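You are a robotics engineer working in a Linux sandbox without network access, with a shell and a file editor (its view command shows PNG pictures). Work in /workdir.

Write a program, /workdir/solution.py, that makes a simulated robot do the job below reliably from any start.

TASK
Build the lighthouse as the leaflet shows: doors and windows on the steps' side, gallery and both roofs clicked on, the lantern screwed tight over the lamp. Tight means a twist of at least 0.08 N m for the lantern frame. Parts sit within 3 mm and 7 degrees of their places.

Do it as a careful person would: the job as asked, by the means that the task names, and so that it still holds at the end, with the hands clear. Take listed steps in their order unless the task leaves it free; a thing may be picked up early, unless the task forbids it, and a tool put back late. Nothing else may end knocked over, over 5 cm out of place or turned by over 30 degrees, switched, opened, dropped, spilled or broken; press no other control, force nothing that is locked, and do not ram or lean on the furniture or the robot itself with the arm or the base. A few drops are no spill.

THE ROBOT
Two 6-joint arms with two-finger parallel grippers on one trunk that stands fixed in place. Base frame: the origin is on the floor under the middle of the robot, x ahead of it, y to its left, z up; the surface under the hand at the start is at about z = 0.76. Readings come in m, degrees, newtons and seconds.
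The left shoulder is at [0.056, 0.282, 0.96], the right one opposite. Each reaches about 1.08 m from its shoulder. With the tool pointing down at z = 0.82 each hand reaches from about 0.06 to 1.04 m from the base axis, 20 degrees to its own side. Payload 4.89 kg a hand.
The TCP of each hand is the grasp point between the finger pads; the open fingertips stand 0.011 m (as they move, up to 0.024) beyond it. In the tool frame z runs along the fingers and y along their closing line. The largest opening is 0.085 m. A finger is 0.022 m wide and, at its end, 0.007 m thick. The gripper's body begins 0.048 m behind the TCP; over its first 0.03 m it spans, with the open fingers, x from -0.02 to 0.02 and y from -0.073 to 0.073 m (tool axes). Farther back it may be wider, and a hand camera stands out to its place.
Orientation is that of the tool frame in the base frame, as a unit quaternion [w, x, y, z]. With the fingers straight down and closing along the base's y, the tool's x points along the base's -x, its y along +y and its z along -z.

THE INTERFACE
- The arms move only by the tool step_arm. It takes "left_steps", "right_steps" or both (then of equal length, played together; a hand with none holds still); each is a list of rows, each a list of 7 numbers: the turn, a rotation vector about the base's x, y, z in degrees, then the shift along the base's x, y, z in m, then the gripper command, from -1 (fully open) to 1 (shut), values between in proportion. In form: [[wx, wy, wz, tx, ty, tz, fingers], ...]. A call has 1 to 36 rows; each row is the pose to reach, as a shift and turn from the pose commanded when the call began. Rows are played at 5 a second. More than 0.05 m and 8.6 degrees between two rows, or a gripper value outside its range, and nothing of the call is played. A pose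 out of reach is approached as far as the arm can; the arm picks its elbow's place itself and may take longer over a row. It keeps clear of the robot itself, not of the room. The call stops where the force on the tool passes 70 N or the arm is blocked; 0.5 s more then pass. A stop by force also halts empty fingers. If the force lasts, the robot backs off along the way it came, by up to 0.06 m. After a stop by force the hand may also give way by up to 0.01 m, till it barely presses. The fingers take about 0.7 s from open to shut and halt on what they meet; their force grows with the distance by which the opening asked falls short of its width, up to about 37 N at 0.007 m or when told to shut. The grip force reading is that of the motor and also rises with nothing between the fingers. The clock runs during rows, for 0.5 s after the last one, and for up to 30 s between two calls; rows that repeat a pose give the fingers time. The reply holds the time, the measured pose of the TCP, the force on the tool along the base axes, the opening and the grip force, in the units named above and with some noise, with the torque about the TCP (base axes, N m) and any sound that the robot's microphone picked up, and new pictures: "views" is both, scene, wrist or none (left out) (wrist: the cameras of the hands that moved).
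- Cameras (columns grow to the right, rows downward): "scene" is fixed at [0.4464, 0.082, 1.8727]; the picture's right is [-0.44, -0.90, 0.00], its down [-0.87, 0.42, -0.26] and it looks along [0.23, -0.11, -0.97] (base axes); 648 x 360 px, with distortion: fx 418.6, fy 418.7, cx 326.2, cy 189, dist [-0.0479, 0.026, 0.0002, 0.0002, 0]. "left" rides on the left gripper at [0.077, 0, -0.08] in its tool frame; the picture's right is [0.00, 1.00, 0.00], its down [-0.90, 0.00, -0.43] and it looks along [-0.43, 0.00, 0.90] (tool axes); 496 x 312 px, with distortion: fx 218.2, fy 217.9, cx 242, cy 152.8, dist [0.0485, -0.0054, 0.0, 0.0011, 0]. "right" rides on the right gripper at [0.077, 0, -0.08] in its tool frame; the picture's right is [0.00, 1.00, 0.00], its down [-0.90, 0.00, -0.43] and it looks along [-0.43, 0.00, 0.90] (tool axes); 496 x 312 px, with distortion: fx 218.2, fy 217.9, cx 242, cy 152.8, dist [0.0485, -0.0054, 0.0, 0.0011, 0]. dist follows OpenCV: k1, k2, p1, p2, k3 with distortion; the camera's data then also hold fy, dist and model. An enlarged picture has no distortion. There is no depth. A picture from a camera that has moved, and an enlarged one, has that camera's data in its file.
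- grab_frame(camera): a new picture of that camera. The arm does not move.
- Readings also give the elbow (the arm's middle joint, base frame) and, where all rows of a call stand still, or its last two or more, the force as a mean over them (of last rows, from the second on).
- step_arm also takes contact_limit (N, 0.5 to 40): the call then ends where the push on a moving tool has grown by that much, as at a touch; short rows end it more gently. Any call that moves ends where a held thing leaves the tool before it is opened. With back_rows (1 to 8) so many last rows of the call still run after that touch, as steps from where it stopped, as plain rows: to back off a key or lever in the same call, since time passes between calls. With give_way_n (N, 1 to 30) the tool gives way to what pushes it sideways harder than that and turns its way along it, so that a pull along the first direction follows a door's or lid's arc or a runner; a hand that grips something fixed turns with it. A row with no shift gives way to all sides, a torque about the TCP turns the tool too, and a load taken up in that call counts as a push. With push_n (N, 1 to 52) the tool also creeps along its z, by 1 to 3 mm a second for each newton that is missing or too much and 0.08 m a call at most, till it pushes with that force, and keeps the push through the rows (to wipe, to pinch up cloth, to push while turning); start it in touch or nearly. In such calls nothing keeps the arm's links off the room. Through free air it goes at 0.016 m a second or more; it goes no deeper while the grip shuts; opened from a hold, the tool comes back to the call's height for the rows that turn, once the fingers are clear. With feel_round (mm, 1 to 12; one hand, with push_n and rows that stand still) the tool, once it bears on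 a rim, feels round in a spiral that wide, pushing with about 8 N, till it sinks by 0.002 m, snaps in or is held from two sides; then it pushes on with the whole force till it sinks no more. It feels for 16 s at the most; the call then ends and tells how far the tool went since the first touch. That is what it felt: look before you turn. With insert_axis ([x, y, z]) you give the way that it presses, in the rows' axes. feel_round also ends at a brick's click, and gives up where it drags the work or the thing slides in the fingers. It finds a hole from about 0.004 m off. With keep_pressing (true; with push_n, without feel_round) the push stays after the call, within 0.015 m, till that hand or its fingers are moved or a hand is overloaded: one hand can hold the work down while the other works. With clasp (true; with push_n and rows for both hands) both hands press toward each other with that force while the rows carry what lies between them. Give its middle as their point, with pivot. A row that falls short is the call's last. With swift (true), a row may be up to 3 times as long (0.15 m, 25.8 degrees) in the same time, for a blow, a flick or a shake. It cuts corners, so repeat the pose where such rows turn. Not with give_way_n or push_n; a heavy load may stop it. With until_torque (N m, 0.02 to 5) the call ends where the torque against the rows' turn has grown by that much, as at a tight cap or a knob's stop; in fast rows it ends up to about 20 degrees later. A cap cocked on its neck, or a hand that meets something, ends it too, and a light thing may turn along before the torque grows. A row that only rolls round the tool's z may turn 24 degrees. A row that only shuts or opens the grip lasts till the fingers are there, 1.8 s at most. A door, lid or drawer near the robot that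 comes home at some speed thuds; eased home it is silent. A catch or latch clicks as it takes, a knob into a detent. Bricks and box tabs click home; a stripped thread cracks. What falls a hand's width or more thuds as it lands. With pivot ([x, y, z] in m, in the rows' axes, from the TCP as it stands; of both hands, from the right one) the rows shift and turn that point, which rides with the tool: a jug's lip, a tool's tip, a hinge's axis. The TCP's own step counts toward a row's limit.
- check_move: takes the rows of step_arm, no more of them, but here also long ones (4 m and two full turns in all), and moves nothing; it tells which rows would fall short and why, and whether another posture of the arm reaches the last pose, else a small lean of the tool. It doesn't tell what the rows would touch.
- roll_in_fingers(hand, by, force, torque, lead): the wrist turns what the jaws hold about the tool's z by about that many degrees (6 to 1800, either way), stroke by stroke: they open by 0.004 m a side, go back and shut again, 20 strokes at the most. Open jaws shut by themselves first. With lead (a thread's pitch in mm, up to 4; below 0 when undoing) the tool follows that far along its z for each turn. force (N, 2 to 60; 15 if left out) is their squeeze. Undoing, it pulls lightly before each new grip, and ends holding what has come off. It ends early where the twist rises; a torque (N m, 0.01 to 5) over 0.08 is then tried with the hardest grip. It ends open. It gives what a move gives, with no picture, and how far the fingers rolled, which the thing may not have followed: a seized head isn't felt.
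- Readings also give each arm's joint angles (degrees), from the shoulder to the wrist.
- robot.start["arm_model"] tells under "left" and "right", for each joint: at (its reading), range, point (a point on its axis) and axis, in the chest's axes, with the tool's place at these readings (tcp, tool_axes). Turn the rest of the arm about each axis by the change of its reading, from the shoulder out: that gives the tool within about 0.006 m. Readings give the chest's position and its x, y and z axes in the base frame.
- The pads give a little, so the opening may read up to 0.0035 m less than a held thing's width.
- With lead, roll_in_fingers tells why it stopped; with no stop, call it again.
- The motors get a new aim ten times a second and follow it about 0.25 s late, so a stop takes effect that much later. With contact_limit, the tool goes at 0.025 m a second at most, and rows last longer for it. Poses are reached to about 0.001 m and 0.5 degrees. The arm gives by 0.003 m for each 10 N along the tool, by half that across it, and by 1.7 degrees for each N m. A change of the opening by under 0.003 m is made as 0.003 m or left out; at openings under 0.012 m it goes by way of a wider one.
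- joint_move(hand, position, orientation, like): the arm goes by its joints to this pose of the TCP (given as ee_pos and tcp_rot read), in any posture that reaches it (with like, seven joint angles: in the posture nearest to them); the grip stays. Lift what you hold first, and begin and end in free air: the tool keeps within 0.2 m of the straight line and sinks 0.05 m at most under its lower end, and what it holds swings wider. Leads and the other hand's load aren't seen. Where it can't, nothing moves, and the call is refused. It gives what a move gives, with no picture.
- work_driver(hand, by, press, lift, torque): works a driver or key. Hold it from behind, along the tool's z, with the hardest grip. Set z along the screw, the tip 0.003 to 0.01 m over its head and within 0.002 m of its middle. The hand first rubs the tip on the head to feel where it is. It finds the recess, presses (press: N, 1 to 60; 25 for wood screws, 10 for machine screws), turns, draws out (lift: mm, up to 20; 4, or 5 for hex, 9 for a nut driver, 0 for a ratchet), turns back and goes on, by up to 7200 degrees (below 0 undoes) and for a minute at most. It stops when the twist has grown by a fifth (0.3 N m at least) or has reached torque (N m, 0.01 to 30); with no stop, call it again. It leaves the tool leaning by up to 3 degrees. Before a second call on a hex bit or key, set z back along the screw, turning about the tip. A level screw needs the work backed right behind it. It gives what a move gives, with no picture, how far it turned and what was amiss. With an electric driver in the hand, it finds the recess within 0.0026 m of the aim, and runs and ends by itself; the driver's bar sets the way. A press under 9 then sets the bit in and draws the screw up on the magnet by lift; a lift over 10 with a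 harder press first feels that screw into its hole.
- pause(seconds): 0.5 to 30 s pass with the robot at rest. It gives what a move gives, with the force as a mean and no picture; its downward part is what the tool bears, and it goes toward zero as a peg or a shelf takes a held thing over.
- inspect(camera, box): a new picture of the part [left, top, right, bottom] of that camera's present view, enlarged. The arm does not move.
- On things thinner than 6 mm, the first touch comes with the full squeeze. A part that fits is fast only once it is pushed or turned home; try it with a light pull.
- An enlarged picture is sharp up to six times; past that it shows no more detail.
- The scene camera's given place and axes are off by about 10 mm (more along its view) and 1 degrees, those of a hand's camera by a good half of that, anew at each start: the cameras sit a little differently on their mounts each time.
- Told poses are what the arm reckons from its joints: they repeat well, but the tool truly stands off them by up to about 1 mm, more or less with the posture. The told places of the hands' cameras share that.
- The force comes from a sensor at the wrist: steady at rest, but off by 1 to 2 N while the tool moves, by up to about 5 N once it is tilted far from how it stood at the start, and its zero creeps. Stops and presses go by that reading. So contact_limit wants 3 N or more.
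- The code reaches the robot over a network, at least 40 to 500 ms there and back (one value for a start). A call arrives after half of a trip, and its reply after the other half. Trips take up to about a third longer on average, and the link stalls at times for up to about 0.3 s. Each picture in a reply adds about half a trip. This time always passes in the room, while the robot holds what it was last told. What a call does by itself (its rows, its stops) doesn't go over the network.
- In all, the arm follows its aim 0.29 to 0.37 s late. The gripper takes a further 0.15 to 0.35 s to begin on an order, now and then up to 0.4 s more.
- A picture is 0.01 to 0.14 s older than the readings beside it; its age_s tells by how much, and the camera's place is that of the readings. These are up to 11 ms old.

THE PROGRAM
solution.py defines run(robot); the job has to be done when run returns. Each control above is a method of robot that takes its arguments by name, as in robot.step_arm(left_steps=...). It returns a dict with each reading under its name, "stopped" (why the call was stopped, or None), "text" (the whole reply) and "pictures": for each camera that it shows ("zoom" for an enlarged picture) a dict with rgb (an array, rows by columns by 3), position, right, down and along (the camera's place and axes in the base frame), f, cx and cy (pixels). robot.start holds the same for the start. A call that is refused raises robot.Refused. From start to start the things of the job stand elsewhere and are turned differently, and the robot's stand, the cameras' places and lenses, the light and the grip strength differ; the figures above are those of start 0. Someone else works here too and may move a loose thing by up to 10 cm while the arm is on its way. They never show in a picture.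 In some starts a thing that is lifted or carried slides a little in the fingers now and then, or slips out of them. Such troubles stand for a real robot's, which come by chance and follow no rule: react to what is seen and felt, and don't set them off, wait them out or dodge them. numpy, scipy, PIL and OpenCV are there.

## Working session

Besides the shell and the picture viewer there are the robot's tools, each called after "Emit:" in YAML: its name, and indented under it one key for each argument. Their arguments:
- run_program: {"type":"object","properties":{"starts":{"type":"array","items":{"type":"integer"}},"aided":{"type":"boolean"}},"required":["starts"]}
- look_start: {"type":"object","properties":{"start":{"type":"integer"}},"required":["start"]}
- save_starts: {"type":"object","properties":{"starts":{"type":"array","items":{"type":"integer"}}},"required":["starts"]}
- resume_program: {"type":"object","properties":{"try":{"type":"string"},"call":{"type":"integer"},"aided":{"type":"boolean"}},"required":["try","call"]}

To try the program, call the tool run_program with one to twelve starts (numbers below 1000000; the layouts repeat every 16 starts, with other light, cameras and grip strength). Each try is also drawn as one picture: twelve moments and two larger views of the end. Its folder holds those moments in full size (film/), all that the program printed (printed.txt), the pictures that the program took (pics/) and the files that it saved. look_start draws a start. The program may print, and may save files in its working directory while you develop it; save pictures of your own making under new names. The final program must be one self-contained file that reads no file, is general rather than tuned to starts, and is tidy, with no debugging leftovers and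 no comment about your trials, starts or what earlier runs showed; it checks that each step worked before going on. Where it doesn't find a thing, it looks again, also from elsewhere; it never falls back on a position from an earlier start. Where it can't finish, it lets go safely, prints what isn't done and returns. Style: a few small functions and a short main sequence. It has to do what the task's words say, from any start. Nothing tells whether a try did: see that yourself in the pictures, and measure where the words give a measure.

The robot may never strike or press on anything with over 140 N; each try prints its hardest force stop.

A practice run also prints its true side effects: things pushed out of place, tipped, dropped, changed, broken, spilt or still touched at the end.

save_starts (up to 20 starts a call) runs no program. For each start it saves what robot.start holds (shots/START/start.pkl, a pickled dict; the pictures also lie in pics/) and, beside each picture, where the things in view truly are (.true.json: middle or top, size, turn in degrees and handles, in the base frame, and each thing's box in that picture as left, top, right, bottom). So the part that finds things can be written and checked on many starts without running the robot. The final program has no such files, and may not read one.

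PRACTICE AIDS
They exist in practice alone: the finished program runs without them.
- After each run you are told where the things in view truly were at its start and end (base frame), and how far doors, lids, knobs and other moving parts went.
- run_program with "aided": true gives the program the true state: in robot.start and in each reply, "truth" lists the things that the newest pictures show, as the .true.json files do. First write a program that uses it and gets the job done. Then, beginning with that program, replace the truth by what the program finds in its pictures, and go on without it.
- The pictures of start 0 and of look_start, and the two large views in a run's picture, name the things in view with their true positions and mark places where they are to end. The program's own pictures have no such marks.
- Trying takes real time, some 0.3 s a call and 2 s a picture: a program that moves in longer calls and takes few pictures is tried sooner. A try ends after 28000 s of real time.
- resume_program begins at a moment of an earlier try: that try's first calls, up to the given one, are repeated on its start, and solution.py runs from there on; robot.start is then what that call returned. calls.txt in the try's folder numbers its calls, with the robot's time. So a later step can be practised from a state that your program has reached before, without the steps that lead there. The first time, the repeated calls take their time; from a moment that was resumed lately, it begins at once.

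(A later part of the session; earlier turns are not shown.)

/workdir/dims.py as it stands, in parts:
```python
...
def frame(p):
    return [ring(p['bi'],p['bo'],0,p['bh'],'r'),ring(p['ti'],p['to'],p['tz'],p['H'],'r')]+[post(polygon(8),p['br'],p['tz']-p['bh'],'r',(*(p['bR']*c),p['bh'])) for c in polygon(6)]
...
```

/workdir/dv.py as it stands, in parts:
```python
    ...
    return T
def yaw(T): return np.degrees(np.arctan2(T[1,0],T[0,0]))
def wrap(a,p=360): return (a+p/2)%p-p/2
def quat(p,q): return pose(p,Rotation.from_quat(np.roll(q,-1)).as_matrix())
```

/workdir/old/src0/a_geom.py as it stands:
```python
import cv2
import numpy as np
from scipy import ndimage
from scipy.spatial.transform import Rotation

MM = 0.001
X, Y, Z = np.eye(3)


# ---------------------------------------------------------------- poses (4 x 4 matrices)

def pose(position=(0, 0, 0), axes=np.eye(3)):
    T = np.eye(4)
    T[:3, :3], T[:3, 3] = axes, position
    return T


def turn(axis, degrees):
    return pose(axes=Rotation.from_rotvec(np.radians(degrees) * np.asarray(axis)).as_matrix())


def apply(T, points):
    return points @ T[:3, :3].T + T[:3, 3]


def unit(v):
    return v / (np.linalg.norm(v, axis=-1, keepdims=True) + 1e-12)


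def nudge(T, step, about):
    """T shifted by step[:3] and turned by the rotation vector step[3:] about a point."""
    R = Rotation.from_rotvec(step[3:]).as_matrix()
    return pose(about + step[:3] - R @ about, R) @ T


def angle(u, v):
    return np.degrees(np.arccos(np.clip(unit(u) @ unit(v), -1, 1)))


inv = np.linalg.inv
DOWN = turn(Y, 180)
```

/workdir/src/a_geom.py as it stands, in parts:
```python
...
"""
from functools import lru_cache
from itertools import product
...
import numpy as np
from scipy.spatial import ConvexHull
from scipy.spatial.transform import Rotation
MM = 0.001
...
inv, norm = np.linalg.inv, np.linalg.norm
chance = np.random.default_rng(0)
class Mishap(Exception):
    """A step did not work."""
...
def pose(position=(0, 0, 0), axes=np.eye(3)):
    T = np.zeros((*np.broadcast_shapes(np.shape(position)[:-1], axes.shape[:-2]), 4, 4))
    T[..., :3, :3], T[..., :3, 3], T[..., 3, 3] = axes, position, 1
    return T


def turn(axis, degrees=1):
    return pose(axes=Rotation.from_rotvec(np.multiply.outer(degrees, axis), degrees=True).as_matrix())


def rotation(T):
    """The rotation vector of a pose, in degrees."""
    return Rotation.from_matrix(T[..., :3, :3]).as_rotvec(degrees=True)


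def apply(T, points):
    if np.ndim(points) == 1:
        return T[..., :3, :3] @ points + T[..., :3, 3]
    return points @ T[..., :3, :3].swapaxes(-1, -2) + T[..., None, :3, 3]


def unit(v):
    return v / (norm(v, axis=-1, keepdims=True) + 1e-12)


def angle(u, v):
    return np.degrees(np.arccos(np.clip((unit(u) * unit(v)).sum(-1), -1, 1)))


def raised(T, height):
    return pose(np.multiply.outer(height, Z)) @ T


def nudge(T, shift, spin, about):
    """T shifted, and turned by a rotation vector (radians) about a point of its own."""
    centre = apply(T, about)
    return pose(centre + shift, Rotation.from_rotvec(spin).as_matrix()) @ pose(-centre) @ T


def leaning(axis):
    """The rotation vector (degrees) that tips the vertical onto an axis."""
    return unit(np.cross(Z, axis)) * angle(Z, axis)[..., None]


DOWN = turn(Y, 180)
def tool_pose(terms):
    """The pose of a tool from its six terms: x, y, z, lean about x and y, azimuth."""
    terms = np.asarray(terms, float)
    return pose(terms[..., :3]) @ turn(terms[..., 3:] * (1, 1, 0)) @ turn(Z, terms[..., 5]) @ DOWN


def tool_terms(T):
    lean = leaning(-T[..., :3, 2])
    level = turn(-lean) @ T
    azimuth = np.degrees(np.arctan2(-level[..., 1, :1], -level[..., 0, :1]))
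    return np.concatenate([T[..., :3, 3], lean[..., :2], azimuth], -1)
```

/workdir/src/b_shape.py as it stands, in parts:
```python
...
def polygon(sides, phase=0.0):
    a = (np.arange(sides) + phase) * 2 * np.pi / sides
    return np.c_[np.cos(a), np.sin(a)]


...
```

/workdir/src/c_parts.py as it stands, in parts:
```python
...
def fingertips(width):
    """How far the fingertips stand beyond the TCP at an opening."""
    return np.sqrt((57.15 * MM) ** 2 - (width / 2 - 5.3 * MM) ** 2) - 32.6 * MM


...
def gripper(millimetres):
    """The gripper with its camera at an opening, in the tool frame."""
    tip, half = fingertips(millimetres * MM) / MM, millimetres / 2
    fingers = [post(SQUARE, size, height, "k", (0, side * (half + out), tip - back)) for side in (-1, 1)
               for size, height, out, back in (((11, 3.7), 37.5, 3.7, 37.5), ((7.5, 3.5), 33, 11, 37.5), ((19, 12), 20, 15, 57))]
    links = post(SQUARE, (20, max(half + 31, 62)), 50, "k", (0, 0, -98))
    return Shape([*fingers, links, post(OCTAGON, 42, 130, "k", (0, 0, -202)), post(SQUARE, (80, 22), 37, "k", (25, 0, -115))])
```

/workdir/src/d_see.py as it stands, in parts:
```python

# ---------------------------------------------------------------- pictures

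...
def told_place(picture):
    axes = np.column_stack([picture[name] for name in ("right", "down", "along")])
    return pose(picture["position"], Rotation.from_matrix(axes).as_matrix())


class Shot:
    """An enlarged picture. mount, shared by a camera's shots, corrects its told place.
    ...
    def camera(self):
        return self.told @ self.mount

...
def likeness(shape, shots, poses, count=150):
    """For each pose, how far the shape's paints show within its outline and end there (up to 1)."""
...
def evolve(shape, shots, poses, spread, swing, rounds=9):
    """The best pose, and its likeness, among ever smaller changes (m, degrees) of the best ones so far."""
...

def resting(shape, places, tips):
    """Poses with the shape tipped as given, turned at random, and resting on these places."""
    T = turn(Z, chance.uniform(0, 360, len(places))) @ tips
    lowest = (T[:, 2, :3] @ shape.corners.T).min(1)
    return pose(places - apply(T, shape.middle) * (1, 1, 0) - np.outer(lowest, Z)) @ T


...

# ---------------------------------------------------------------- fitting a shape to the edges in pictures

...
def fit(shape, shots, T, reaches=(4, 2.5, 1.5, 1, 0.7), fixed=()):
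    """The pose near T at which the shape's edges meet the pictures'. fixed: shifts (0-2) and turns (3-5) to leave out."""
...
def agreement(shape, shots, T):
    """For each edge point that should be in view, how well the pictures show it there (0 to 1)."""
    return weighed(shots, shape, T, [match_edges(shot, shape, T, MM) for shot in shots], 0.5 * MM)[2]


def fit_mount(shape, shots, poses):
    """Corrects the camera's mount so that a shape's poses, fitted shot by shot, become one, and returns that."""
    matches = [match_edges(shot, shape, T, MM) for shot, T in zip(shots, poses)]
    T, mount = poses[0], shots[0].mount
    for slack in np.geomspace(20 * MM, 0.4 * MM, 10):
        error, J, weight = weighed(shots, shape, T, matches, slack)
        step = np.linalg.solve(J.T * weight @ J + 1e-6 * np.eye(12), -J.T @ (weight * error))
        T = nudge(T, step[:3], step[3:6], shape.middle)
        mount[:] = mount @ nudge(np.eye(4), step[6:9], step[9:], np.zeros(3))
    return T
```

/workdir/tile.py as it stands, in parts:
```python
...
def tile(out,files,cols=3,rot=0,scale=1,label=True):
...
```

View /workdir/v/a.png

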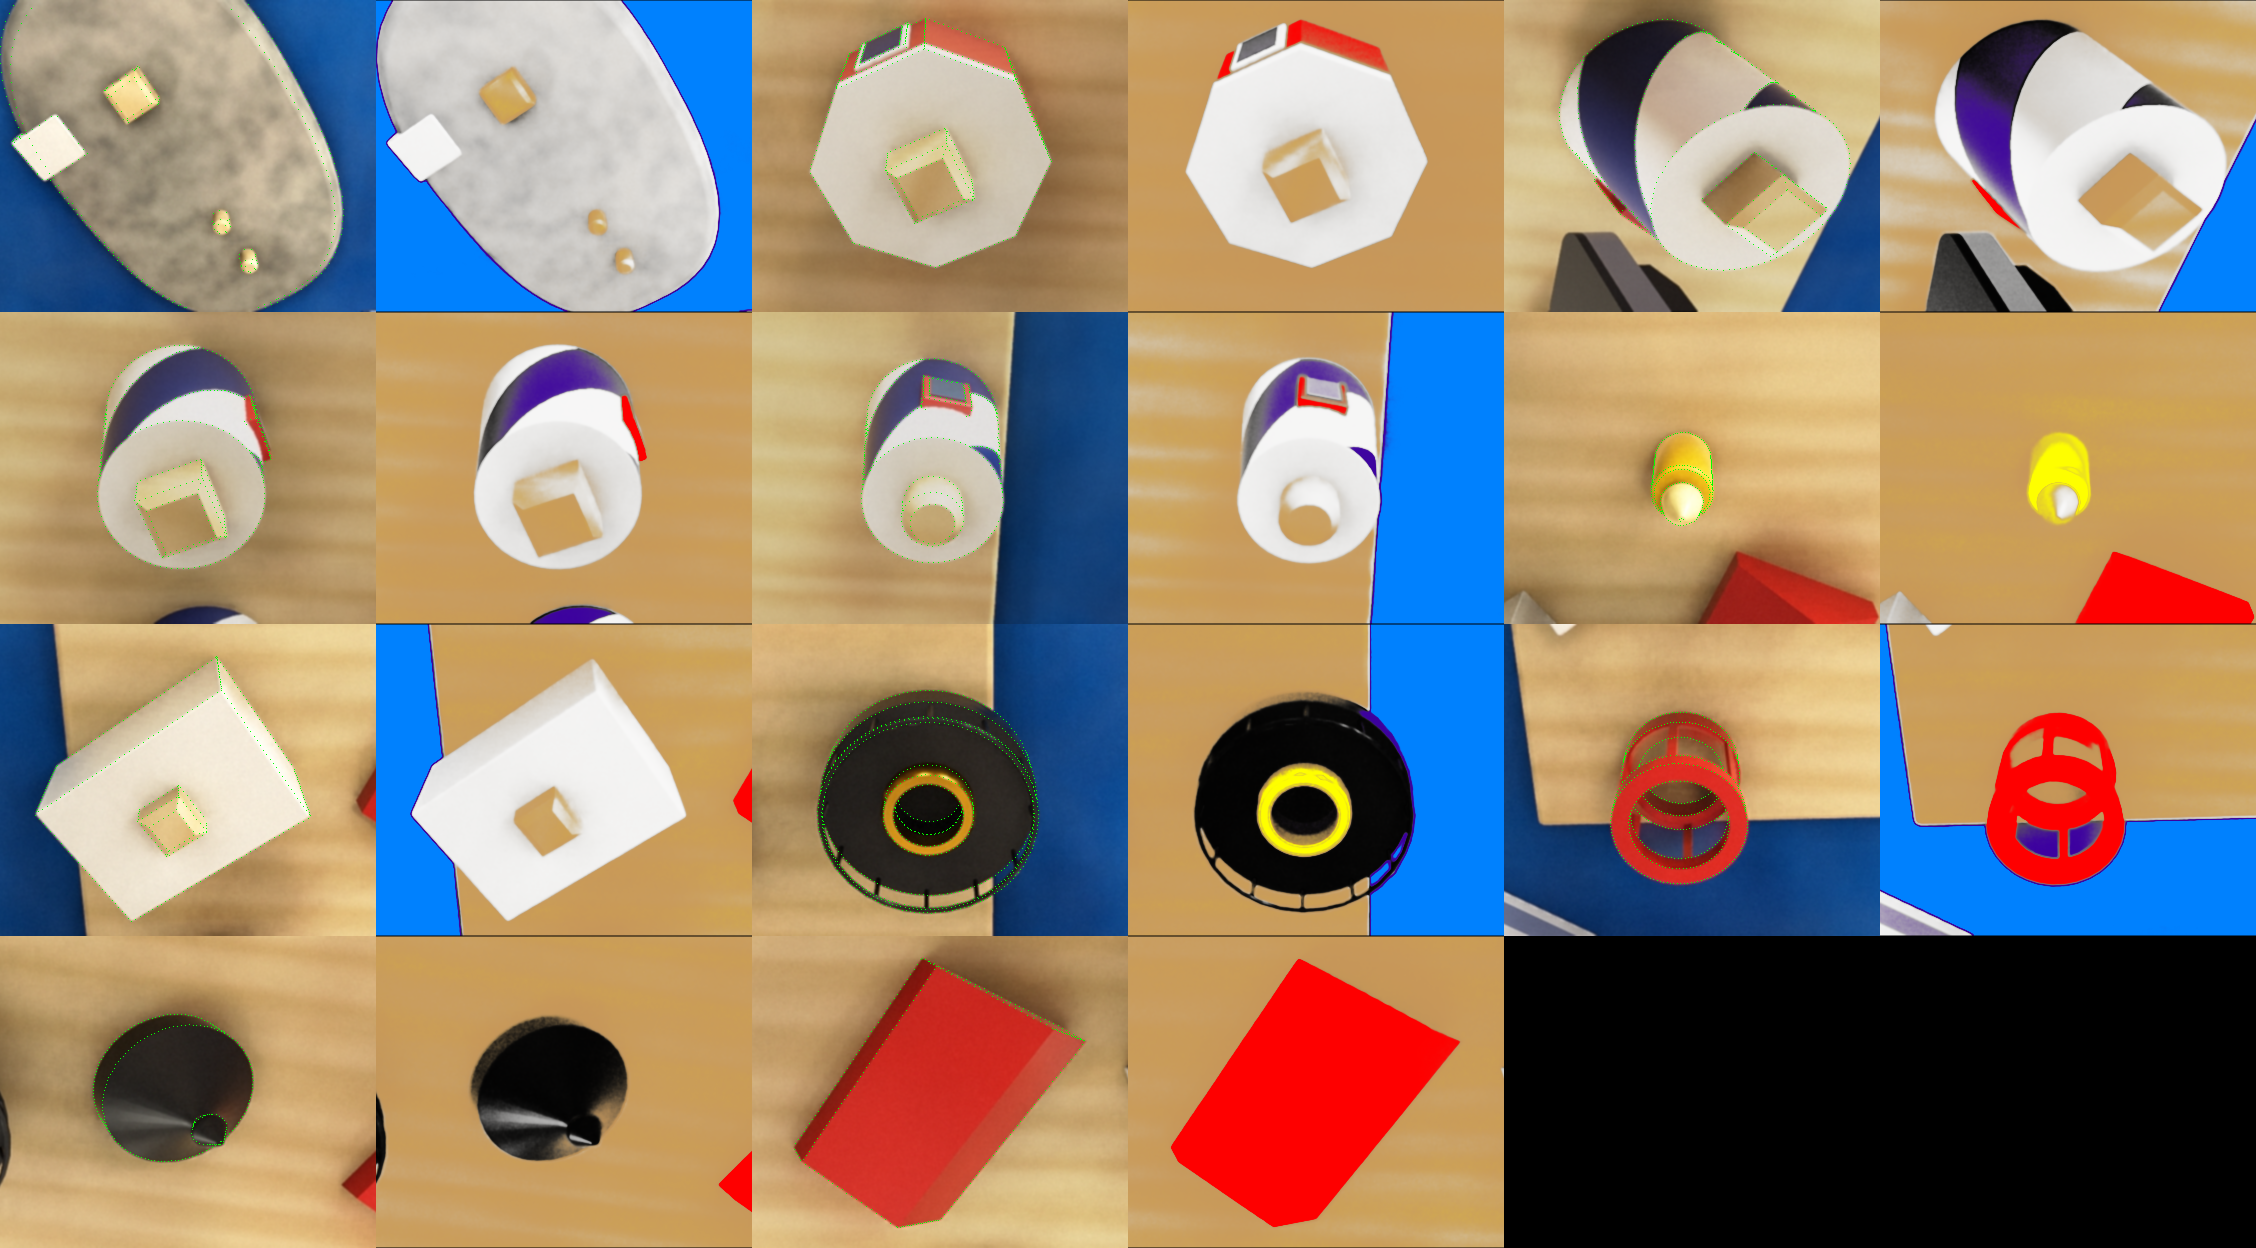

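```bash
cd /workdir && python - <<'EOF'
s=open('src/a_geom.py').read()
s=s.replace('''def leaning(axis):''','''def yaw(T):
    return np.degrees(np.arctan2(T[..., 1, 0], T[..., 0, 0]))


def tilt(T):
    return angle(Z, T[..., :3, 2])


def level(T):
    return pose(T[:3, 3]) @ turn(Z, yaw(T))


def leaning(axis):''')
s=s.replace('''    level = turn(-lean) @ T
    azimuth = np.degrees(np.arctan2(-level[..., 1, :1], -level[..., 0, :1]))
    return np.concatenate([T[..., :3, 3], lean[..., :2], azimuth], -1)''','''    return np.r_[T[:3, 3], lean[:2], yaw(turn(-lean) @ T @ DOWN)]''').replace("lean = leaning(-T[..., :3, 2])","lean = leaning(-T[:3, 2])")
open('src/a_geom.py','w').write(s)
s=open('src/d_see.py').read()
a=s.index('def resting('); b=s.index('# ---------------------------------------------------------------- fitting')
s=s[:a]+'''def resting(shape, places, attitudes=np.eye(4)):
    """Poses of a shape that rests on these places in these attitudes, turned at random."""
    T = pose(axes=(turn(Z, chance.uniform(0, 360, len(places))) @ attitudes)[:, :3, :3])
    lowest = (T[:, 2, :3] @ shape.corners.T).min(1)
    return pose(places - apply(T, shape.middle) * (1, 1, 0) - np.outer(lowest, Z)) @ T


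def any_attitudes(count):
    """Standing, leaning, lying and overturned attitudes, at random."""
    least, most = np.array([(0, 0), (0, 0), (0, 0), (0, 35), (0, 35), (87, 95), (87, 95), (120, 180)])[chance.integers(8, size=count)].T
    return turn(X, chance.uniform(least, most)) @ turn(Z, chance.uniform(0, 360, count))


def scattered(shape, T, spread, swing, count=400):
    """Poses at random round T (m, degrees)."""
    shift, spin = chance.normal(size=(2, count, 3))
    return nudge(T, shift * spread, np.radians(spin * swing), shape.middle)


'''+s[b:]
s=s.replace('''def fit_mount(''','''def evidence(shape, shots, T):
    """How well edges and paints bear a pose out, from about 0 to 1."""
    edges = agreement(shape, shots, T)
    return (edges.sum() / (len(edges) + 20) + likeness(shape, shots, T[None], 500)[0]) / 2


def front_found(shape, shots, T):
    """Of the turns in which a shape looks alike, the one that shows its front, and its lead over the next."""
    turns = [fit(shape, shots, T @ turn(Z, 360 * i / shape.alike), (2, 1, 0.7)) for i in range(shape.alike)]
    votes = np.array([(agreement(shape, shots, T) - 0.35).sum() for T in turns] + [-np.inf])
    return turns[votes.argmax()], votes.max() - np.sort(votes)[-2]


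def locate(shape, shots, poses):
    """The pose that explains the pictures best, searched from these poses along three different axes."""
    rivals = []
    for _ in range(3):
        rivals.append(fit(shape, shots, evolve(shape, shots, poses, 6 * MM, 20)[1]))
        poses = poses[angle(poses[:, :3, 2], rivals[-1][:3, 2]) > 45]
    return max(rivals, key=lambda T: evidence(shape, shots, T))


def fit_mount(''')
open('src/d_see.py','w').write(s)
s=open('dv.py').read()
s=s.replace("def yaw(T): return np.degrees(np.arctan2(T[1,0],T[0,0]))\n","")
open('dv.py','w').write(s)
EOF
cat > src/e_site.py <<'EOF'


# ---------------------------------------------------------------- the table and what stands on it

class Site:
    """Where the boards, the rock and the parts are, which parts are in place, and which are clicked or screwed on."""

    def __init__(self):
        self.table, self.boards, self.poses, self.built, self.fast = 0.76, [], {}, [], set()

    def things(self, *but):
        return [(BOARD, T) for T in self.boards] + [(part, T) for part, T in self.poses.items() if part not in but]

    def loose(self):
        return [part for part in LEAFLET_ORDER if part not in self.built]

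    def middle(self, part):
        return apply(self.poses[part], part.middle)

    def back(self):
        """The x behind which the leaflet and the rest of the table's things begin."""
        return 15 * MM + max((apply(T, shape.corners)[:, 0].max() for shape, T in self.things(*LEAFLET_ORDER)), default=0.7)

    def seat(self, part):
        """A part's place: on its base, and turned like the rock."""
        T = self.poses[ROCK] @ part.seat
        T[:2, 3] = (self.poses[part.base] @ inv(part.base.seat) @ part.seat)[:2, 3]
        return T

    def twist(self, part):
        period = 360 / part.ways
        return (yaw(inv(self.poses[ROCK]) @ self.poses[part]) + period / 2) % period - period / 2

    def is_seated(self, part):
        off = inv(self.seat(part)) @ self.poses[part]
        return norm(off[:3, 3]) < 2.5 * MM and tilt(off) < 4 and (part.ways > 2 or abs(self.twist(part)) < 6)


class Ground:
    """A site's heights, spread sideways by each of some margins. Behind and beside its things it is taken to rise."""

    CELL, MARGINS = 2 * MM, (0, 1, 2, 4, 7, 12)

    def __init__(self, site, *but):
        x, y = np.arange(650)[:, None] * self.CELL, np.arange(-500, 500) * self.CELL
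        sides = [T[1, 3] + side * (shape.radius + 0.08) for shape, T in site.things() for side in (-1, 1)] or [0]
        rise = 1.37 * np.maximum(x - site.back(), np.clip(np.maximum(min(sides) - y, y - max(sides)), 0, 0.065))
        for part in site.poses.keys() & LEAFLET_ORDER:
            cv2.circle(rise, self.cells(site.middle(part)).tolist(), int(part.radius / self.CELL) + 10, 0, -1)
        height = np.float32(site.table + rise)
        solids = [apply(T, solid) for shape, T in site.things(*but) for solid in shape.solids]
        tops = np.zeros_like(height)
        for solid in sorted(solids, key=lambda solid: solid[:, 2].max()):
            cv2.fillConvexPoly(tops, cv2.convexHull(self.cells(solid)), solid[:, 2].max())
        discs = [cv2.getStructuringElement(cv2.MORPH_ELLIPSE, (2 * margin + 1,) * 2) for margin in self.MARGINS]
        self.maps = np.array([cv2.dilate(np.maximum(height, tops), disc) for disc in discs])

    def cells(self, points):
        return np.clip(points[..., 1::-1] / self.CELL + (500.5, 0.5), 0, (999, 649)).astype(np.int32)

    def heights(self, points):
        """The height under each point, for each margin."""
        cells = self.cells(points)
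        return self.maps[:, cells[..., 1], cells[..., 0]]

    def clearance(self, points):
        """How far each set of points stands above the ground, for each margin."""
        return (points[..., 2] - self.heights(points)).min(-1)

    def under(self, points):
        return np.c_[points[:, :2], self.heights(points)[0]]
EOF
cat > src/f_arm.py <<'EOF'


# ---------------------------------------------------------------- an arm

GAP, APPROACH = 10 * MM, 55 * MM  # the jaws open by GAP round a part, and come straight from APPROACH away
BALL = 0.065 * np.r_[[-Z], *(np.c_[polygon(12) * np.cos(a), np.full(12, -np.sin(a))] for a in (0, 0.5, 1))]


def posture(side, T):
    """For tool poses: middles of the wrist and forearm, the arm's heading, the wrist's roll, and the arm's stretch."""
    shoulder, wrist = np.array([0.06, 0.42 * side, 0.96]), apply(T, -0.242 * Z)
    x, y, _ = np.moveaxis(wrist - shoulder, -1, 0)
    heading = np.degrees(np.arctan2(y, x) + side * np.arcsin(np.minimum(0.134 / np.hypot(x, y), 1)))
    across = turn(Z, heading)[..., :3, 1]
    ahead = unit(np.cross(T[..., :3, 2], across))
    roll = np.degrees(np.arctan2(-(ahead * T[..., :3, 1]).sum(-1), -(ahead * T[..., :3, 0]).sum(-1)))
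    knuckle = wrist - 0.1 * ahead
    forearm = knuckle + 0.127 * side * across
    middles = [wrist, knuckle, *(forearm + share * (shoulder - forearm) for share in (0, 0.12, 0.24, 0.36))]
    return np.stack(middles, -2), heading, roll, norm(forearm - shoulder, axis=-1)


@lru_cache(None)
def gripper_points(*openings):
    shapes = [gripper(millimetres) for millimetres in openings]
    return np.concatenate([points for shape in shapes for points in (*shape.solids, shape.edge_points[::3], shape.skin[:250])])


class Arm:
    """An arm with its gripper and camera. part is what it holds, hold that part's pose in the tool frame."""

    def __init__(self, robot, site, name, side):
        self.robot, self.site, self.name, self.side, self.readings = robot, site, name, side, robot.start
        self.lens = robot.start["pictures"][name]
        self.eye, self.mount = inv(self.tool) @ told_place(self.lens), np.eye(4)
        self.opening, self.part, self.hold, self.sounds, self.sightings = OPEN, None, None, "", []

    @property
    def tool(self):
        w, x, y, z = self.readings[f"{self.name}_tcp_rot"]
        return pose(self.readings[f"{self.name}_ee_pos"], Rotation.from_quat([x, y, z, w]).as_matrix())

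    @property
    def width(self):
        return self.readings[f"{self.name}_gripper_width"]

    @property
    def held(self):
        return self.tool @ self.hold

    def terms(self, T):
        """A pose's terms, with the azimuth wound as the wrist is."""
        terms, (_, heading, roll, _) = tool_terms(T), posture(self.side, T)
        terms[5] += 360 * round((heading + roll - terms[5]) / 360)
        return terms

    def body(self, poses, points):
        """Where the arm's lower links, and some points of the tool frame, are at each pose."""
        links = posture(self.side, poses)[0][:, :, None] + BALL
        return np.concatenate([apply(poses, points), links.reshape(len(poses), 6 * len(BALL), 3)], 1)

    def reaches(self, poses):
        _, _, roll, stretch = posture(self.side, poses)
        return (abs(roll) < 165) & (stretch > 0.26) & (stretch < 0.8) & (tilt(poses) > 124)

    def room(self, ground, poses, width):
        """By how many margins the arm is clear at each pose, with the jaws round this width; 0 where it can't get."""
        able, room = self.reaches(poses), np.zeros(len(poses))
        if able.any():
            points = self.body(poses[able], gripper_points(round(width / MM), round((width + GAP) / MM)))
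            room[able] = (ground.clearance(points) > 0.6 * MM).sum(0)
        return room

    def play(self, poses, **options):
        """Plays tool poses as rows, and returns why they were cut short, if they were."""
        for first in range(0, len(poses), 20):
            some, start, width = poses[first:first + 20], self.tool, self.width
            fingers = np.full(len(some), 1 - 2 * self.opening / OPEN)
            rows = np.c_[rotation(some @ inv(start)), some[:, :3, 3] - start[:3, 3], fingers].round(5)
            try:
                self.readings = self.robot.step_arm(**{f"{self.name}_steps": rows.tolist()}, **options)
            except self.robot.Refused as refusal:
                raise Mishap(f"a move was refused: {refusal}")
            self.sounds += self.readings["text"].partition("heard:")[2].partition("\n")[0]
            stopped = self.readings["stopped"] or ""
            if self.part and self.opening == 0 and ("left the tool" in stopped or self.width < min(width / 2, 8 * MM)):
                self.site.poses.pop(self.part)
                self.part = None
                raise Mishap("it slipped out of the fingers")
            if stopped:
                return stopped

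    def follow(self, waypoints, step=0.035, **options):
        """Goes straight from waypoint to waypoint (tool terms), and comes to rest."""
        terms = np.array([self.terms(self.tool), *waypoints])
        change = np.diff(terms, axis=0)
        rows = np.maximum(norm(change[:, :3], axis=1) / step, (norm(change[:, 3:5], axis=1) + abs(change[:, 5])) / 8)
        rows = np.r_[0, rows.cumsum()]
        marks = np.r_[np.linspace(0, rows[-1], int(rows[-1]) + 2)[1:], rows[-1], rows[-1]]
        return self.play(tool_pose(np.column_stack([np.interp(marks, rows, column) for column in terms.T])), **options)

    def move(self, goal, step=0.035, **options):
        return self.follow([self.terms(goal)], step, **options)

    def ease(self, goal):
        """Goes straight to a pose, where nothing should be met on the way."""
        if self.move(goal, 5 * MM, contact_limit=8) and norm((self.tool - goal)[:3, 3]) > 3 * MM:
            raise Mishap("something was in the way")

    def travel(self, goal):
        """Goes to a pose, or as close above it as is free, over whatever is in the way."""
        path = np.linspace(self.terms(self.tool), self.terms(goal), 80)
        points = gripper_points(round(self.width / MM), round(max(self.opening, self.width) / MM))
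        if self.part:
            points = np.r_[points, apply(self.hold, np.r_[self.part.corners, self.part.skin[:100]])]
        clear = Ground(self.site, self.part).clearance(self.body(tool_pose(path), points))[-1]
        need = maximum_filter1d(path[:, 2] + np.maximum(0.02 - clear, 0), 3)
        path[:, 2] = np.minimum(np.maximum.accumulate(need), np.maximum.accumulate(need[::-1])[::-1])
        if self.follow(path) or norm(self.tool[:3, 3] - path[-1, :3]) > 0.01:
            raise Mishap(f"the {self.name} arm did not get where it was sent")

    def jaws(self, opening):
        self.opening = min(opening, OPEN)
        self.play(self.tool[None])

    def press(self, newtons):
        self.play(self.tool[None].repeat(7, 0), push_n=newtons)

    def let_go(self):
        """Opens the jaws a little and draws them back."""
        if self.part:
            self.site.poses[self.part], self.part = self.held, None
        if self.opening == 0:
            self.jaws(self.width + GAP)
        self.move(self.tool @ pose(-APPROACH * Z), 0.015)

    def park(self):
        home = tool_pose([0.45, 0.48 * self.side, 1.08, 0, 0, 0])
        if norm((self.tool - home)[:3, 3]) > 0.02:
            self.travel(home)

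    def viewpoint(self, target, distance, roll, lean=0):
        """A tool pose from which the camera sees a point aslant. A lean (degrees) makes the view flatter."""
        azimuth = posture(self.side, pose(target) @ DOWN)[1] + roll
        seen = self.eye[:3, 3] + distance * apply(turn(Y, -33), Z)
        return pose(target) @ turn(Z, azimuth) @ DOWN @ turn(Y, -lean) @ pose(-seen)

    def look(self, target=None, radius=np.inf, at=None):
        """A shot of the camera's whole view, or of a ball round a target. at is the part that is looked at."""
        size, f = np.array(self.lens["rgb"].shape[1::-1]), self.lens["f"]
        seen = Z if target is None else apply(inv(self.tool @ self.eye @ self.mount), target)
        span = size * np.clip(2 * f * radius / seen[2] / size[1], 1 / 6, 1)
        corner = np.clip(f * seen[:2] / seen[2] + (self.lens["cx"], self.lens["cy"]) - span / 2, 0, size - span)
        picture = self.robot.inspect(camera=self.name, box=np.r_[corner, corner + span].astype(int).tolist())["pictures"]["zoom"]
        screens = [(part, self.site.poses[part]) for part in self.site.built if part is not at]
        screens += [(gripper(round(self.width / MM)), self.tool)] + [(self.part, self.held)] * 1 if self.part not in (None, at) \
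            else [(gripper(round(self.width / MM)), self.tool)]
        return Shot(picture, self.mount, screens, seen[2])
EOF
cat > src/g_find.py <<'EOF'


# ---------------------------------------------------------------- finding things

def lookout(arm, x, y):
    """A wide shot from high above a point, a little different each time."""
    arm.opening = OPEN
    arm.travel(tool_pose([x, y, 1.07, 0, 0, 0] + chance.uniform(-1, 1, 6) * (0.015, 0.015, 0, 0, 0, 8)))
    return arm.look()


def view(arm, shape, target, radius, distance, roll, lean=0):
    arm.opening = OPEN
    arm.travel(arm.viewpoint(target, distance, roll, lean))
    return arm.look(target, radius, shape)


def spot_rock(arm, x, y):
    site, shots = arm.site, [lookout(arm, x, y)]
    places = chance.uniform((x - 0.15, y - 0.35, site.table), (x + 0.35, y + 0.35, site.table), (5000, 3))
    score, site.poses[ROCK] = evolve(ROCK, shots, resting(ROCK, places), 15 * MM, 20 * Z)
    if score < 0.15:
        raise Mishap("the rock is not to be seen")


def calibrate(arm):
    """Finds how the camera sits on its mount, and just where the rock is, from five views of the rock."""
    site, rock = arm.site, arm.site.poses[ROCK]
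    shots = [view(arm, ROCK, site.middle(ROCK), 0.11, 0.26, roll, lean)
             for roll, lean in ((125, -8), (60, -35), (0, 15), (-60, -35), (-125, -8))]
    rivals = []
    for guess in (rock, rock @ turn(Z, 180)):
        arm.mount[:] = np.eye(4)
        rough = [evolve(ROCK, [shot], scattered(ROCK, guess, 12 * MM, 6 * Z), 8 * MM, 5 * Z)[1] for shot in shots]
        T = fit_mount(ROCK, shots, [fit(ROCK, [shot], T, (8, 5, 3, 2, 1), (3, 4)) for shot, T in zip(shots, rough)])
        for _ in range(3):
            T = fit_mount(ROCK, shots, [fit(ROCK, [shot], T, (3, 1.5, 1)) for shot in shots])
        rivals.append((agreement(ROCK, shots, T).mean(), T, arm.mount.copy()))
    score, T, arm.mount[:] = max(rivals, key=lambda rival: rival[0])
    if score < 0.3:
        raise Mishap("the views of the rock do not agree")
    site.poses[ROCK], site.table = level(T), T[2, 3]


def find_board(arm, shots):
    site = arm.site
    places = site.poses[ROCK][:3, 3] + chance.uniform((-0.2, 0.2, 0), (0.2, 0.5, 0), (1500, 3)) * (1, arm.side, 1)
    T = evolve(BOARD, shots, resting(BOARD, places), 25 * MM * (X + Y), 20 * Z)[1]
    T = fit(BOARD, shots, T, (15, 8, 5, 3, 2), (2, 3, 4))
    if likeness(BOARD, shots, T[None])[0] < 0.5:
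        raise Mishap(f"the {arm.name} board is not to be seen")
    return T


def side_shots(arm):
    x, y, _ = arm.site.poses[ROCK][:3, 3]
    return [lookout(arm, x + ahead, y + out * arm.side) for ahead, out in ((0.04, 0.16), (-0.04, 0.48), (-0.12, 0.3))]


def sightings(arm, shots):
    """The likeliest three places of each loose part on an arm's side: likeness, part and pose."""
    site, found = arm.site, []
    x, y, z = site.poses[ROCK][:3, 3]
    places = chance.uniform((x - 0.32, -0.1, z), (site.back() + 0.05, 0.7, z), (15000, 3)) * (1, arm.side, 1) + y * Y
    places = Ground(site, *site.loose()).under(places)
    for part in site.loose():
        poses = resting(part, places, any_attitudes(len(places)))
        poses = poses[np.argsort(-likeness(part, shots, poses, 24))[:1500]]
        for _ in range(3):
            score, T = evolve(part, shots, poses[:300], 6 * MM * np.array([1, 1, 0.4]), 25, 7)
            found.append((score, part, T))
            poses = poses[norm(apply(poses, part.middle) - apply(T, part.middle), axis=1) > part.radius + 0.01]
    return found


def assign(site, arms):
    """Gives each loose part the likeliest of its sightings that no likelier one has taken."""
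    taken = []
    for part in site.loose():
        site.poses.pop(part, None)
    for score, part, T in sorted(sum((arm.sightings for arm in arms), []), key=lambda sighting: -sighting[0]):
        middle = apply(T, part.middle)
        if part not in site.poses and score > 0.1 and all(norm(middle - other) > 0.03 for other in taken):
            site.poses[part] = T
            taken.append(middle)


def examine(arm, part):
    """Finds just how a part lies, from three sides."""
    site, target = arm.site, arm.site.middle(part)
    rolls = np.array([125, 0, -125]) + chance.uniform(-25, 25)
    rolls = rolls if posture(arm.side, arm.tool)[2] > 0 else rolls[::-1]
    shots = [view(arm, part, target, part.radius + 0.018, 0.2, roll) for roll in rolls]
    places = Ground(site, *site.loose()).under(target + chance.normal(size=(1500, 3)) * 7 * MM)
    poses = np.r_[resting(part, places, any_attitudes(len(places))), scattered(part, site.poses[part], 4 * MM, 20)]
    T, lead = front_found(part, shots, locate(part, shots, poses))
    if min(evidence(part, [shot], T) for shot in shots) < 0.25:
        del site.poses[part]
        raise Mishap("it is not where it was seen")
    site.poses[part] = T
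    if lead < 10 and tilt(T) < 45:
        raise Mishap("its front is not clear")


def measure(arm, part, T, fixed=(), around=None):
    """A part's pose near T, from one enlarged picture."""
    target, radius = (apply(T, part.middle), part.radius + 5 * MM) if around is None else (around, 0.045)
    shots, fixed = [arm.look(target, radius, part)], (*fixed, *[5] * (part.ways > 2))
    free = ~np.isin(range(6), fixed)
    rough = evolve(part, shots, scattered(part, T, 3 * MM * free[:3], 6 * free[3:]), 2 * MM * free[:3], 4 * free[3:], 5)[1]
    T = max((fit(part, shots, start, fixed=fixed) for start in (T, rough)), key=lambda T: agreement(part, shots, T).mean())
    if agreement(part, shots, T).mean() < 0.3:
        raise Mishap(f"the {part.name} is not where it should be")
    return T
EOF
cat > src/h_job.py <<'EOF'


# ---------------------------------------------------------------- choosing a grip

def grip_at(width, twist, pitch, height, depth):
    """A part's pose in the tool frame. The fingertips pass its axis at this height by this depth."""
    tips = pose(np.multiply.outer(height, Z)) @ turn(Z, twist) @ DOWN @ turn(Y, pitch)
    return inv(tips @ pose(np.multiply.outer(depth - fingertips(width), Z)))


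def jaw_lines(part, first=0):
    return zip(np.tile(part.widths, 2), first + np.arange(2 * len(part.widths)) * 180 / len(part.widths))


def room_to_take(arm, ground, poses, width):
    return np.min([arm.room(ground, poses @ pose(-back * Z), width) for back in (0, APPROACH / 2, APPROACH)], 0)


def straight_grip(arm, part, goals):
    """The best grip along a part's axis that also reaches one of these poses: hold, width and that pose."""
    site, options = arm.site, []
    here, there = Ground(site, part), Ground(site, part, part.base)
    for (width, twist), higher in product(jaw_lines(part), (0, 2.5 * MM)):
        hold = grip_at(width, twist, 0, part.band[0] + higher, 0)
        grasp, ends = site.poses[part] @ inv(hold), goals @ inv(hold)
        take = room_to_take(arm, here, grasp[None], width)[0]
        room = np.minimum(take, arm.room(there, ends, width)) if take else [0]
        rolls = posture(arm.side, np.r_[[arm.tool, grasp], ends])[2]
        rolling = abs(rolls[1] - rolls[0]) + abs(rolls[2:] - rolls[1]) + abs(rolls[2:])
        for i in np.flatnonzero(room):
            score = np.sqrt(room[i]) - rolling[i] / 2000 - 200 * higher + 10 * width + chance.normal(0, 0.03)
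            options.append((score, hold, width, goals[i]))
    return max(options, key=lambda option: option[0])[1:] if options else None


def any_grips(arm, part):
    """Grips from any side that leave room for the hand: score, hold and width, the best first."""
    T, ground, options = arm.site.poses[part], Ground(arm.site, part), []
    low = part.band[0] / 3
    axis = np.outer(np.linspace(low, part.band[1], 20), Z)
    for width, twist in jaw_lines(part, np.degrees(np.arctan2(T[2, 1], T[2, 0])) * (len(part.widths) > 4)):
        if abs((T @ turn(Z, twist))[2, 1]) < 0.55:
            holds = grip_at(width, twist, *chance.uniform((-180, low, -4 * MM), (180, part.band[1], 14 * MM), (500, 3)).T)
            x, _, z = np.moveaxis(apply(holds, axis), -1, 0)
            bite = ((abs(x) < PAD - MM) & (z < fingertips(width) - MM)).mean(1) * (part.band[1] - low)
            firm = bite > min(8 * MM, 0.6 * (part.band[1] - low))
            room = room_to_take(arm, ground, T @ inv(holds[firm]), width)
            slant = abs((T @ turn(Z, twist))[2, 1])
            options += [(np.sqrt(r) + 40 * b - 3 * slant, hold, width) for r, b, hold in zip(room, bite[firm], holds[firm]) if r]
    return sorted(options, key=lambda option: -option[0])


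def free_spots(site, part):
    """Points on the boards that are well clear of the other parts, and not far from this one."""
    spots = np.concatenate([apply(T, chance.uniform((-0.08, -0.11, 0.009), (0.08, 0.11, 0.009), (200, 3))) for T in site.boards])
    gaps = np.min([norm((spots - site.middle(other))[:, :2], axis=1) - other.radius for other in site.poses if other is not part], 0)
    return spots[np.argsort(0.12 * norm(spots - site.middle(part), axis=1) - np.minimum(gaps, 0.07))[:40]]


def way_to_set_down(arm, part, grips):
    """The grip, and the pose on a board, that bring a part nearest to standing: hold, width and that pose."""
    ground, spots = Ground(arm.site, part), free_spots(arm.site, part)
    squat = 2 * part.middle[2] < part.widths.min()
    for tipped in (0, 25, 48, 90) if squat else (0, 90):
        options = []
        for score, hold, width in grips:
            lean = leaning((DOWN @ hold)[:3, 2])
            if abs(norm(lean) - tipped) < 56 and len(options) < 150:
                goals = resting(part, spots, turn(unit(lean) * tipped - lean) @ DOWN @ hold)
                room = arm.room(ground, goals @ inv(hold), width)
                scores = score + np.sqrt(room) + tilt(goals @ inv(hold)) / 100 - goals[:, 0, 2]
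                options += [(scores[i], hold, width, goals[i]) for i in np.flatnonzero(room > 1)[:10]]
        if options:
            return max(options, key=lambda option: option[0])[1:]
    raise Mishap("there is no room for the hand")


# ---------------------------------------------------------------- handling

def grasp(arm, part, hold, width):
    """Closes the fingers on a part, once a last look has shown it still to be there."""
    site, goal = arm.site, arm.site.poses[part] @ inv(hold)
    arm.opening = width + GAP
    arm.travel(goal @ pose(-APPROACH * Z))
    arm.ease(goal @ pose(-APPROACH * Z))
    if norm(apply(measure(arm, part, site.poses[part]), part.middle) - site.middle(part)) > 3 * MM:
        raise Mishap("it has moved")
    try:
        arm.ease(goal)
        arm.jaws(0)
        if not -4.5 * MM < arm.width - width < 2.5 * MM:
            raise Mishap("the fingers did not close on it as they should")
    except Mishap:
        arm.let_go()
        raise
    arm.part, arm.hold = part, inv(arm.tool) @ site.poses[part]


def lift(arm):
    arm.move(raised(arm.tool, 0.03), 0.01)


def measure_hold(arm):
    arm.hold = inv(arm.tool) @ measure(arm, arm.part, arm.held)


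def line_up(arm, goal):
    """Brings the held part down to a pose, correcting sideways as it goes."""
    arm.ease(raised(goal, 4 * MM) @ inv(arm.hold))
    for above in (2 * MM, 0):
        arm.move(pose((raised(goal, above) - arm.held)[:3, 3] * (0.75, 0.75, 1)) @ arm.tool)


def touch_down(arm, goal):
    """Lowers the held part slowly until it bears, at most to a little below a pose. Returns how far above that it is."""
    arm.move(raised(arm.tool, goal[2, 3] - arm.held[2, 3] - 4 * MM), 1.2 * MM, contact_limit=3)
    return arm.held[2, 3] - goal[2, 3]


def set_down(arm, goal):
    lift(arm)
    arm.travel(raised(goal, 0.03) @ inv(arm.hold))
    try:
        measure_hold(arm)
    finally:
        arm.ease(raised(goal, 8 * MM) @ inv(arm.hold))
        touch_down(arm, goal)
        arm.let_go()


def take_aim(arm, goal):
    """Measures the held part and its base from beside its seat, and returns the goal moved over that base."""
    site, part = arm.site, arm.part
    arm.travel(raised(goal, part.entry + 0.02) @ inv(arm.hold) @ pose(-0.045 * X))
    measure_hold(arm)
    try:
        site.poses[part.base] = measure(arm, part.base, site.poses[part.base], (2, 3, 4, 5), goal[:3, 3])
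    except Mishap:
        site.built = [other for other in site.built if other is not part.base]
        raise
    return pose(site.seat(part)[:3, 3], goal[:3, :3])


def insert(arm, goal):
    """Sets the held part on its base. Where it only meets the rim, it is tried a little to each side."""
    part = arm.part
    lift(arm)
    for ring_size in (0.7 * MM, 1.4 * MM):
        goal = take_aim(arm, goal)
        arm.travel(raised(goal, part.entry + 0.02) @ inv(arm.hold))
        for x, y in [(0, 0), *polygon(6) * ring_size]:
            line_up(arm, pose([x, y, part.entry + 2 * MM]) @ goal)
            if touch_down(arm, goal) > MM:
                arm.press(6)
            if arm.held[2, 3] - goal[2, 3] < 0.65 * part.entry:
                return
            arm.move(raised(arm.tool, 4 * MM))
    raise Mishap("it does not go onto its base")


def click(arm):
    for newtons in (18, 28, 40):
        if "snap" not in arm.sounds:
            arm.press(newtons)
    if "snap" not in arm.sounds:
        raise Mishap("it did not click")
    arm.site.fast.add(arm.part)


def swing(arm, centre, degrees, step=8, **options):
    """Turns the tool about the vertical through a point."""
    angles = np.linspace(0, degrees, int(abs(degrees) / step) + 2)[1:]
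    return arm.play(pose(centre) @ turn(Z, angles) @ pose(-centre) @ arm.tool, **options)


def regrip(arm, centre, roll):
    """Lets the held part stand, and takes it again with the wrist at another roll."""
    T = arm.held
    arm.jaws(arm.width + GAP)
    terms = arm.terms(arm.tool)
    arm.follow([[*centre[:2], terms[2], 0, 0, terms[5] + roll - posture(arm.side, arm.tool)[2]]])
    arm.move(pose((centre - arm.tool[:3, 3]) * (0.75, 0.75, 0)) @ arm.tool)
    arm.jaws(0)
    arm.hold = inv(arm.tool) @ T


def screw(arm):
    """Turns the held part clockwise, stroke by stroke, until twice running the twist has passed TIGHT."""
    centre, stops = arm.held[:3, 3], 0
    for _ in range(18):
        if posture(arm.side, arm.tool)[2] < -110:
            regrip(arm, centre, 160)
        stroke = min(posture(arm.side, arm.tool)[2] + 160, 159)
        stopped = swing(arm, arm.held[:3, 3], -stroke, push_n=4, until_torque=TIGHT)
        stops = stops + 1 if "torque" in (stopped or "") else 0
        if stops == 2:
            return arm.site.fast.add(arm.part)
    raise Mishap("it does not get tight")


def twists(arm):
    """Looks at the tower from the side, and returns how far each drum is turned from the rock."""
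    site = arm.site
    arm.opening = OPEN
    arm.travel(arm.viewpoint(site.middle(MIDDLE), 0.28, chance.uniform(-30, 30), 25))
    shift = (measure(arm, GALLERY, site.poses[GALLERY], (3, 4)) - site.poses[GALLERY])[:3, 3]
    for part in (WIDE, MIDDLE, NARROW):
        site.poses[part] = pose(-shift) @ measure(arm, part, pose(shift) @ site.poses[part], (2, 3, 4))
    return np.array([site.twist(part) for part in (WIDE, MIDDLE, NARROW)])


def untwist(arm):
    """Tightening drags each drum round within the play of its peg. Turning the gallery back and forth shares that out."""
    site = arm.site
    for _ in range(4):
        turned = twists(arm)
        if abs(turned).max() < 4.5:
            return
        centre = site.poses[GALLERY][:3, 3]
        hold = inv(pose(centre) @ turn(Z, posture(arm.side, pose(centre) @ DOWN)[1]) @ inv(grip_at(GALLERY.widths[0], 0, 0, GALLERY.band[0], 0)))
        grasp(arm, GALLERY, hold @ site.poses[GALLERY], GALLERY.widths[0])
        swing(arm, centre, 9 - turned[-1], 3)
        swing(arm, centre, -11, 3)
        arm.let_go()
    raise Mishap("the drums stay twisted")


# ---------------------------------------------------------------- the job

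TIGHT = 0.22  # N m


def one_of(arms, y):
    """The arm on this side of the rock, once the other has made way."""
    left, right = arms
    arm, other = (left, right) if y > 0 else (right, left)
    other.park()
    return arm


def insist(step, *variants):
    """Tries a step with one set of arguments after another, until it works."""
    for variant in variants[:-1]:
        try:
            return step(*variant)
        except Mishap as trouble:
            print(f"Trying again: {trouble}.")
    return step(*variants[-1])


def get_bearings(arm, x, y):
    arm.site.poses.pop(ROCK, None)
    spot_rock(arm, x, y)
    calibrate(arm)


def first_survey(arm):
    shots = side_shots(arm)
    arm.site.boards.append(find_board(arm, shots))
    arm.sightings = sightings(arm, shots)


def search(site, arms, part):
    """Looks over the table anew, first on the side of the arm that last worked, until a part is seen."""
    for arm in sorted(arms, key=lambda arm: -arm.readings["t"]):
        one_of(arms, arm.side)
        arm.sightings = sightings(arm, side_shots(arm))
        assign(site, arms)
        if any(other is part and score > 0.35 and T is site.poses.get(part) for score, other, T in arm.sightings):
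            return
    if part not in site.poses:
        raise Mishap("it is not to be seen")


def add(site, arms, part):
    """One go at a part: it ends in its place, or else standing on a board if it lay awkwardly."""
    if part not in site.poses:
        search(site, arms, part)
    arm = one_of(arms, (site.middle(part) - site.middle(ROCK))[1])
    examine(arm, part)
    if not (site.is_seated(part) and (part in site.fast or not (part.clicks or part is FRAME))):
        seats = site.seat(part) @ turn(Z, np.arange(part.ways) * 360 / part.ways)
        grip = straight_grip(arm, part, seats)
        hold, width, goal = grip or way_to_set_down(arm, part, any_grips(arm, part))
        grasp(arm, part, hold, width)
        if not grip:
            return set_down(arm, goal)
        arm.sounds = ""
        insert(arm, goal)
        if part.clicks:
            click(arm)
        if part is FRAME:
            screw(arm)
        arm.let_go()
        site.poses[part] = measure(arm, part, site.poses[part])
        if not site.is_seated(part):
            raise Mishap("it does not sit as it should")
    site.poses[part] = pose([*site.poses[part][:2, 3], site.seat(part)[2, 3]]) @ turn(Z, yaw(site.poses[part]))
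    site.built.append(part)
    if part is FRAME:
        insist(untwist, [arm], [arm])


def free_hand(arm):
    if arm.part:
        set_down(arm, way_to_set_down(arm, arm.part, [(0, arm.hold, arm.width)])[2])


def build(site, arms):
    for arm in arms:
        insist(get_bearings, *[(one_of(arms, arm.side), x, y) for x, y in ((0.62, 0), (0.55, -0.15), (0.68, 0.15))])
        insist(first_survey, [arm], [arm], [arm])
    assign(site, arms)
    goes = Counter()
    while site.loose() and goes[site.loose()[0]] < 10:
        part = site.loose()[0]
        goes[part] += 1
        try:
            for arm in arms:
                free_hand(arm)
            add(site, arms, part)
        except Mishap as trouble:
            print(f"The {part.name}: {trouble}.")


def run(robot):
    site = Site()
    arms = Arm(robot, site, "left", 1), Arm(robot, site, "right", -1)
    for step, *arguments in [(build, site, arms), *((step, arm) for step in (free_hand, Arm.park) for arm in arms)]:
        try:
            step(*arguments)
        except Mishap as trouble:
            print(f"Gave up: {trouble}.")
    missing = ", ".join(part.name for part in site.loose())
    print(f"Not done: {missing}." if missing else "The lighthouse is built.")
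EOF
sed -i 's/^from functools import lru_cache/from collections import Counter\nfrom functools import lru_cache/; s/^from scipy.spatial import ConvexHull/from scipy.ndimage import maximum_filter1d\nfrom scipy.spatial import ConvexHull/' src/a_geom.py
cat > build.sh <<'EOF'
#!/bin/bash
# build.sh [extra files]: concatenates src/ (and dev add-ons) into solution.py
cd /workdir && cat src/*.py "$@" > solution.py && python -c "import solution" && wc -l solution.py
EOF
chmod +x build.sh; cp solution.py old/expB.py; ./build.sh; python --version; grep -h -i "torque\|twist" runs/00[789]*/printed.txt | head -5
```

```text
1169 solution.py
Python 3.13.15
208 roll [ 667.6   42.3 1027.3] -26.8 [0.3, 0.5, 0.0] [-0.09, 0.04, 0.02] 0.0484 the twist at the wrist rose to the torque asked for ['fingers rolled: 81.0', 'strokes: 3', 'stopped: the twist at the wrist rose to the torque asked for']
```

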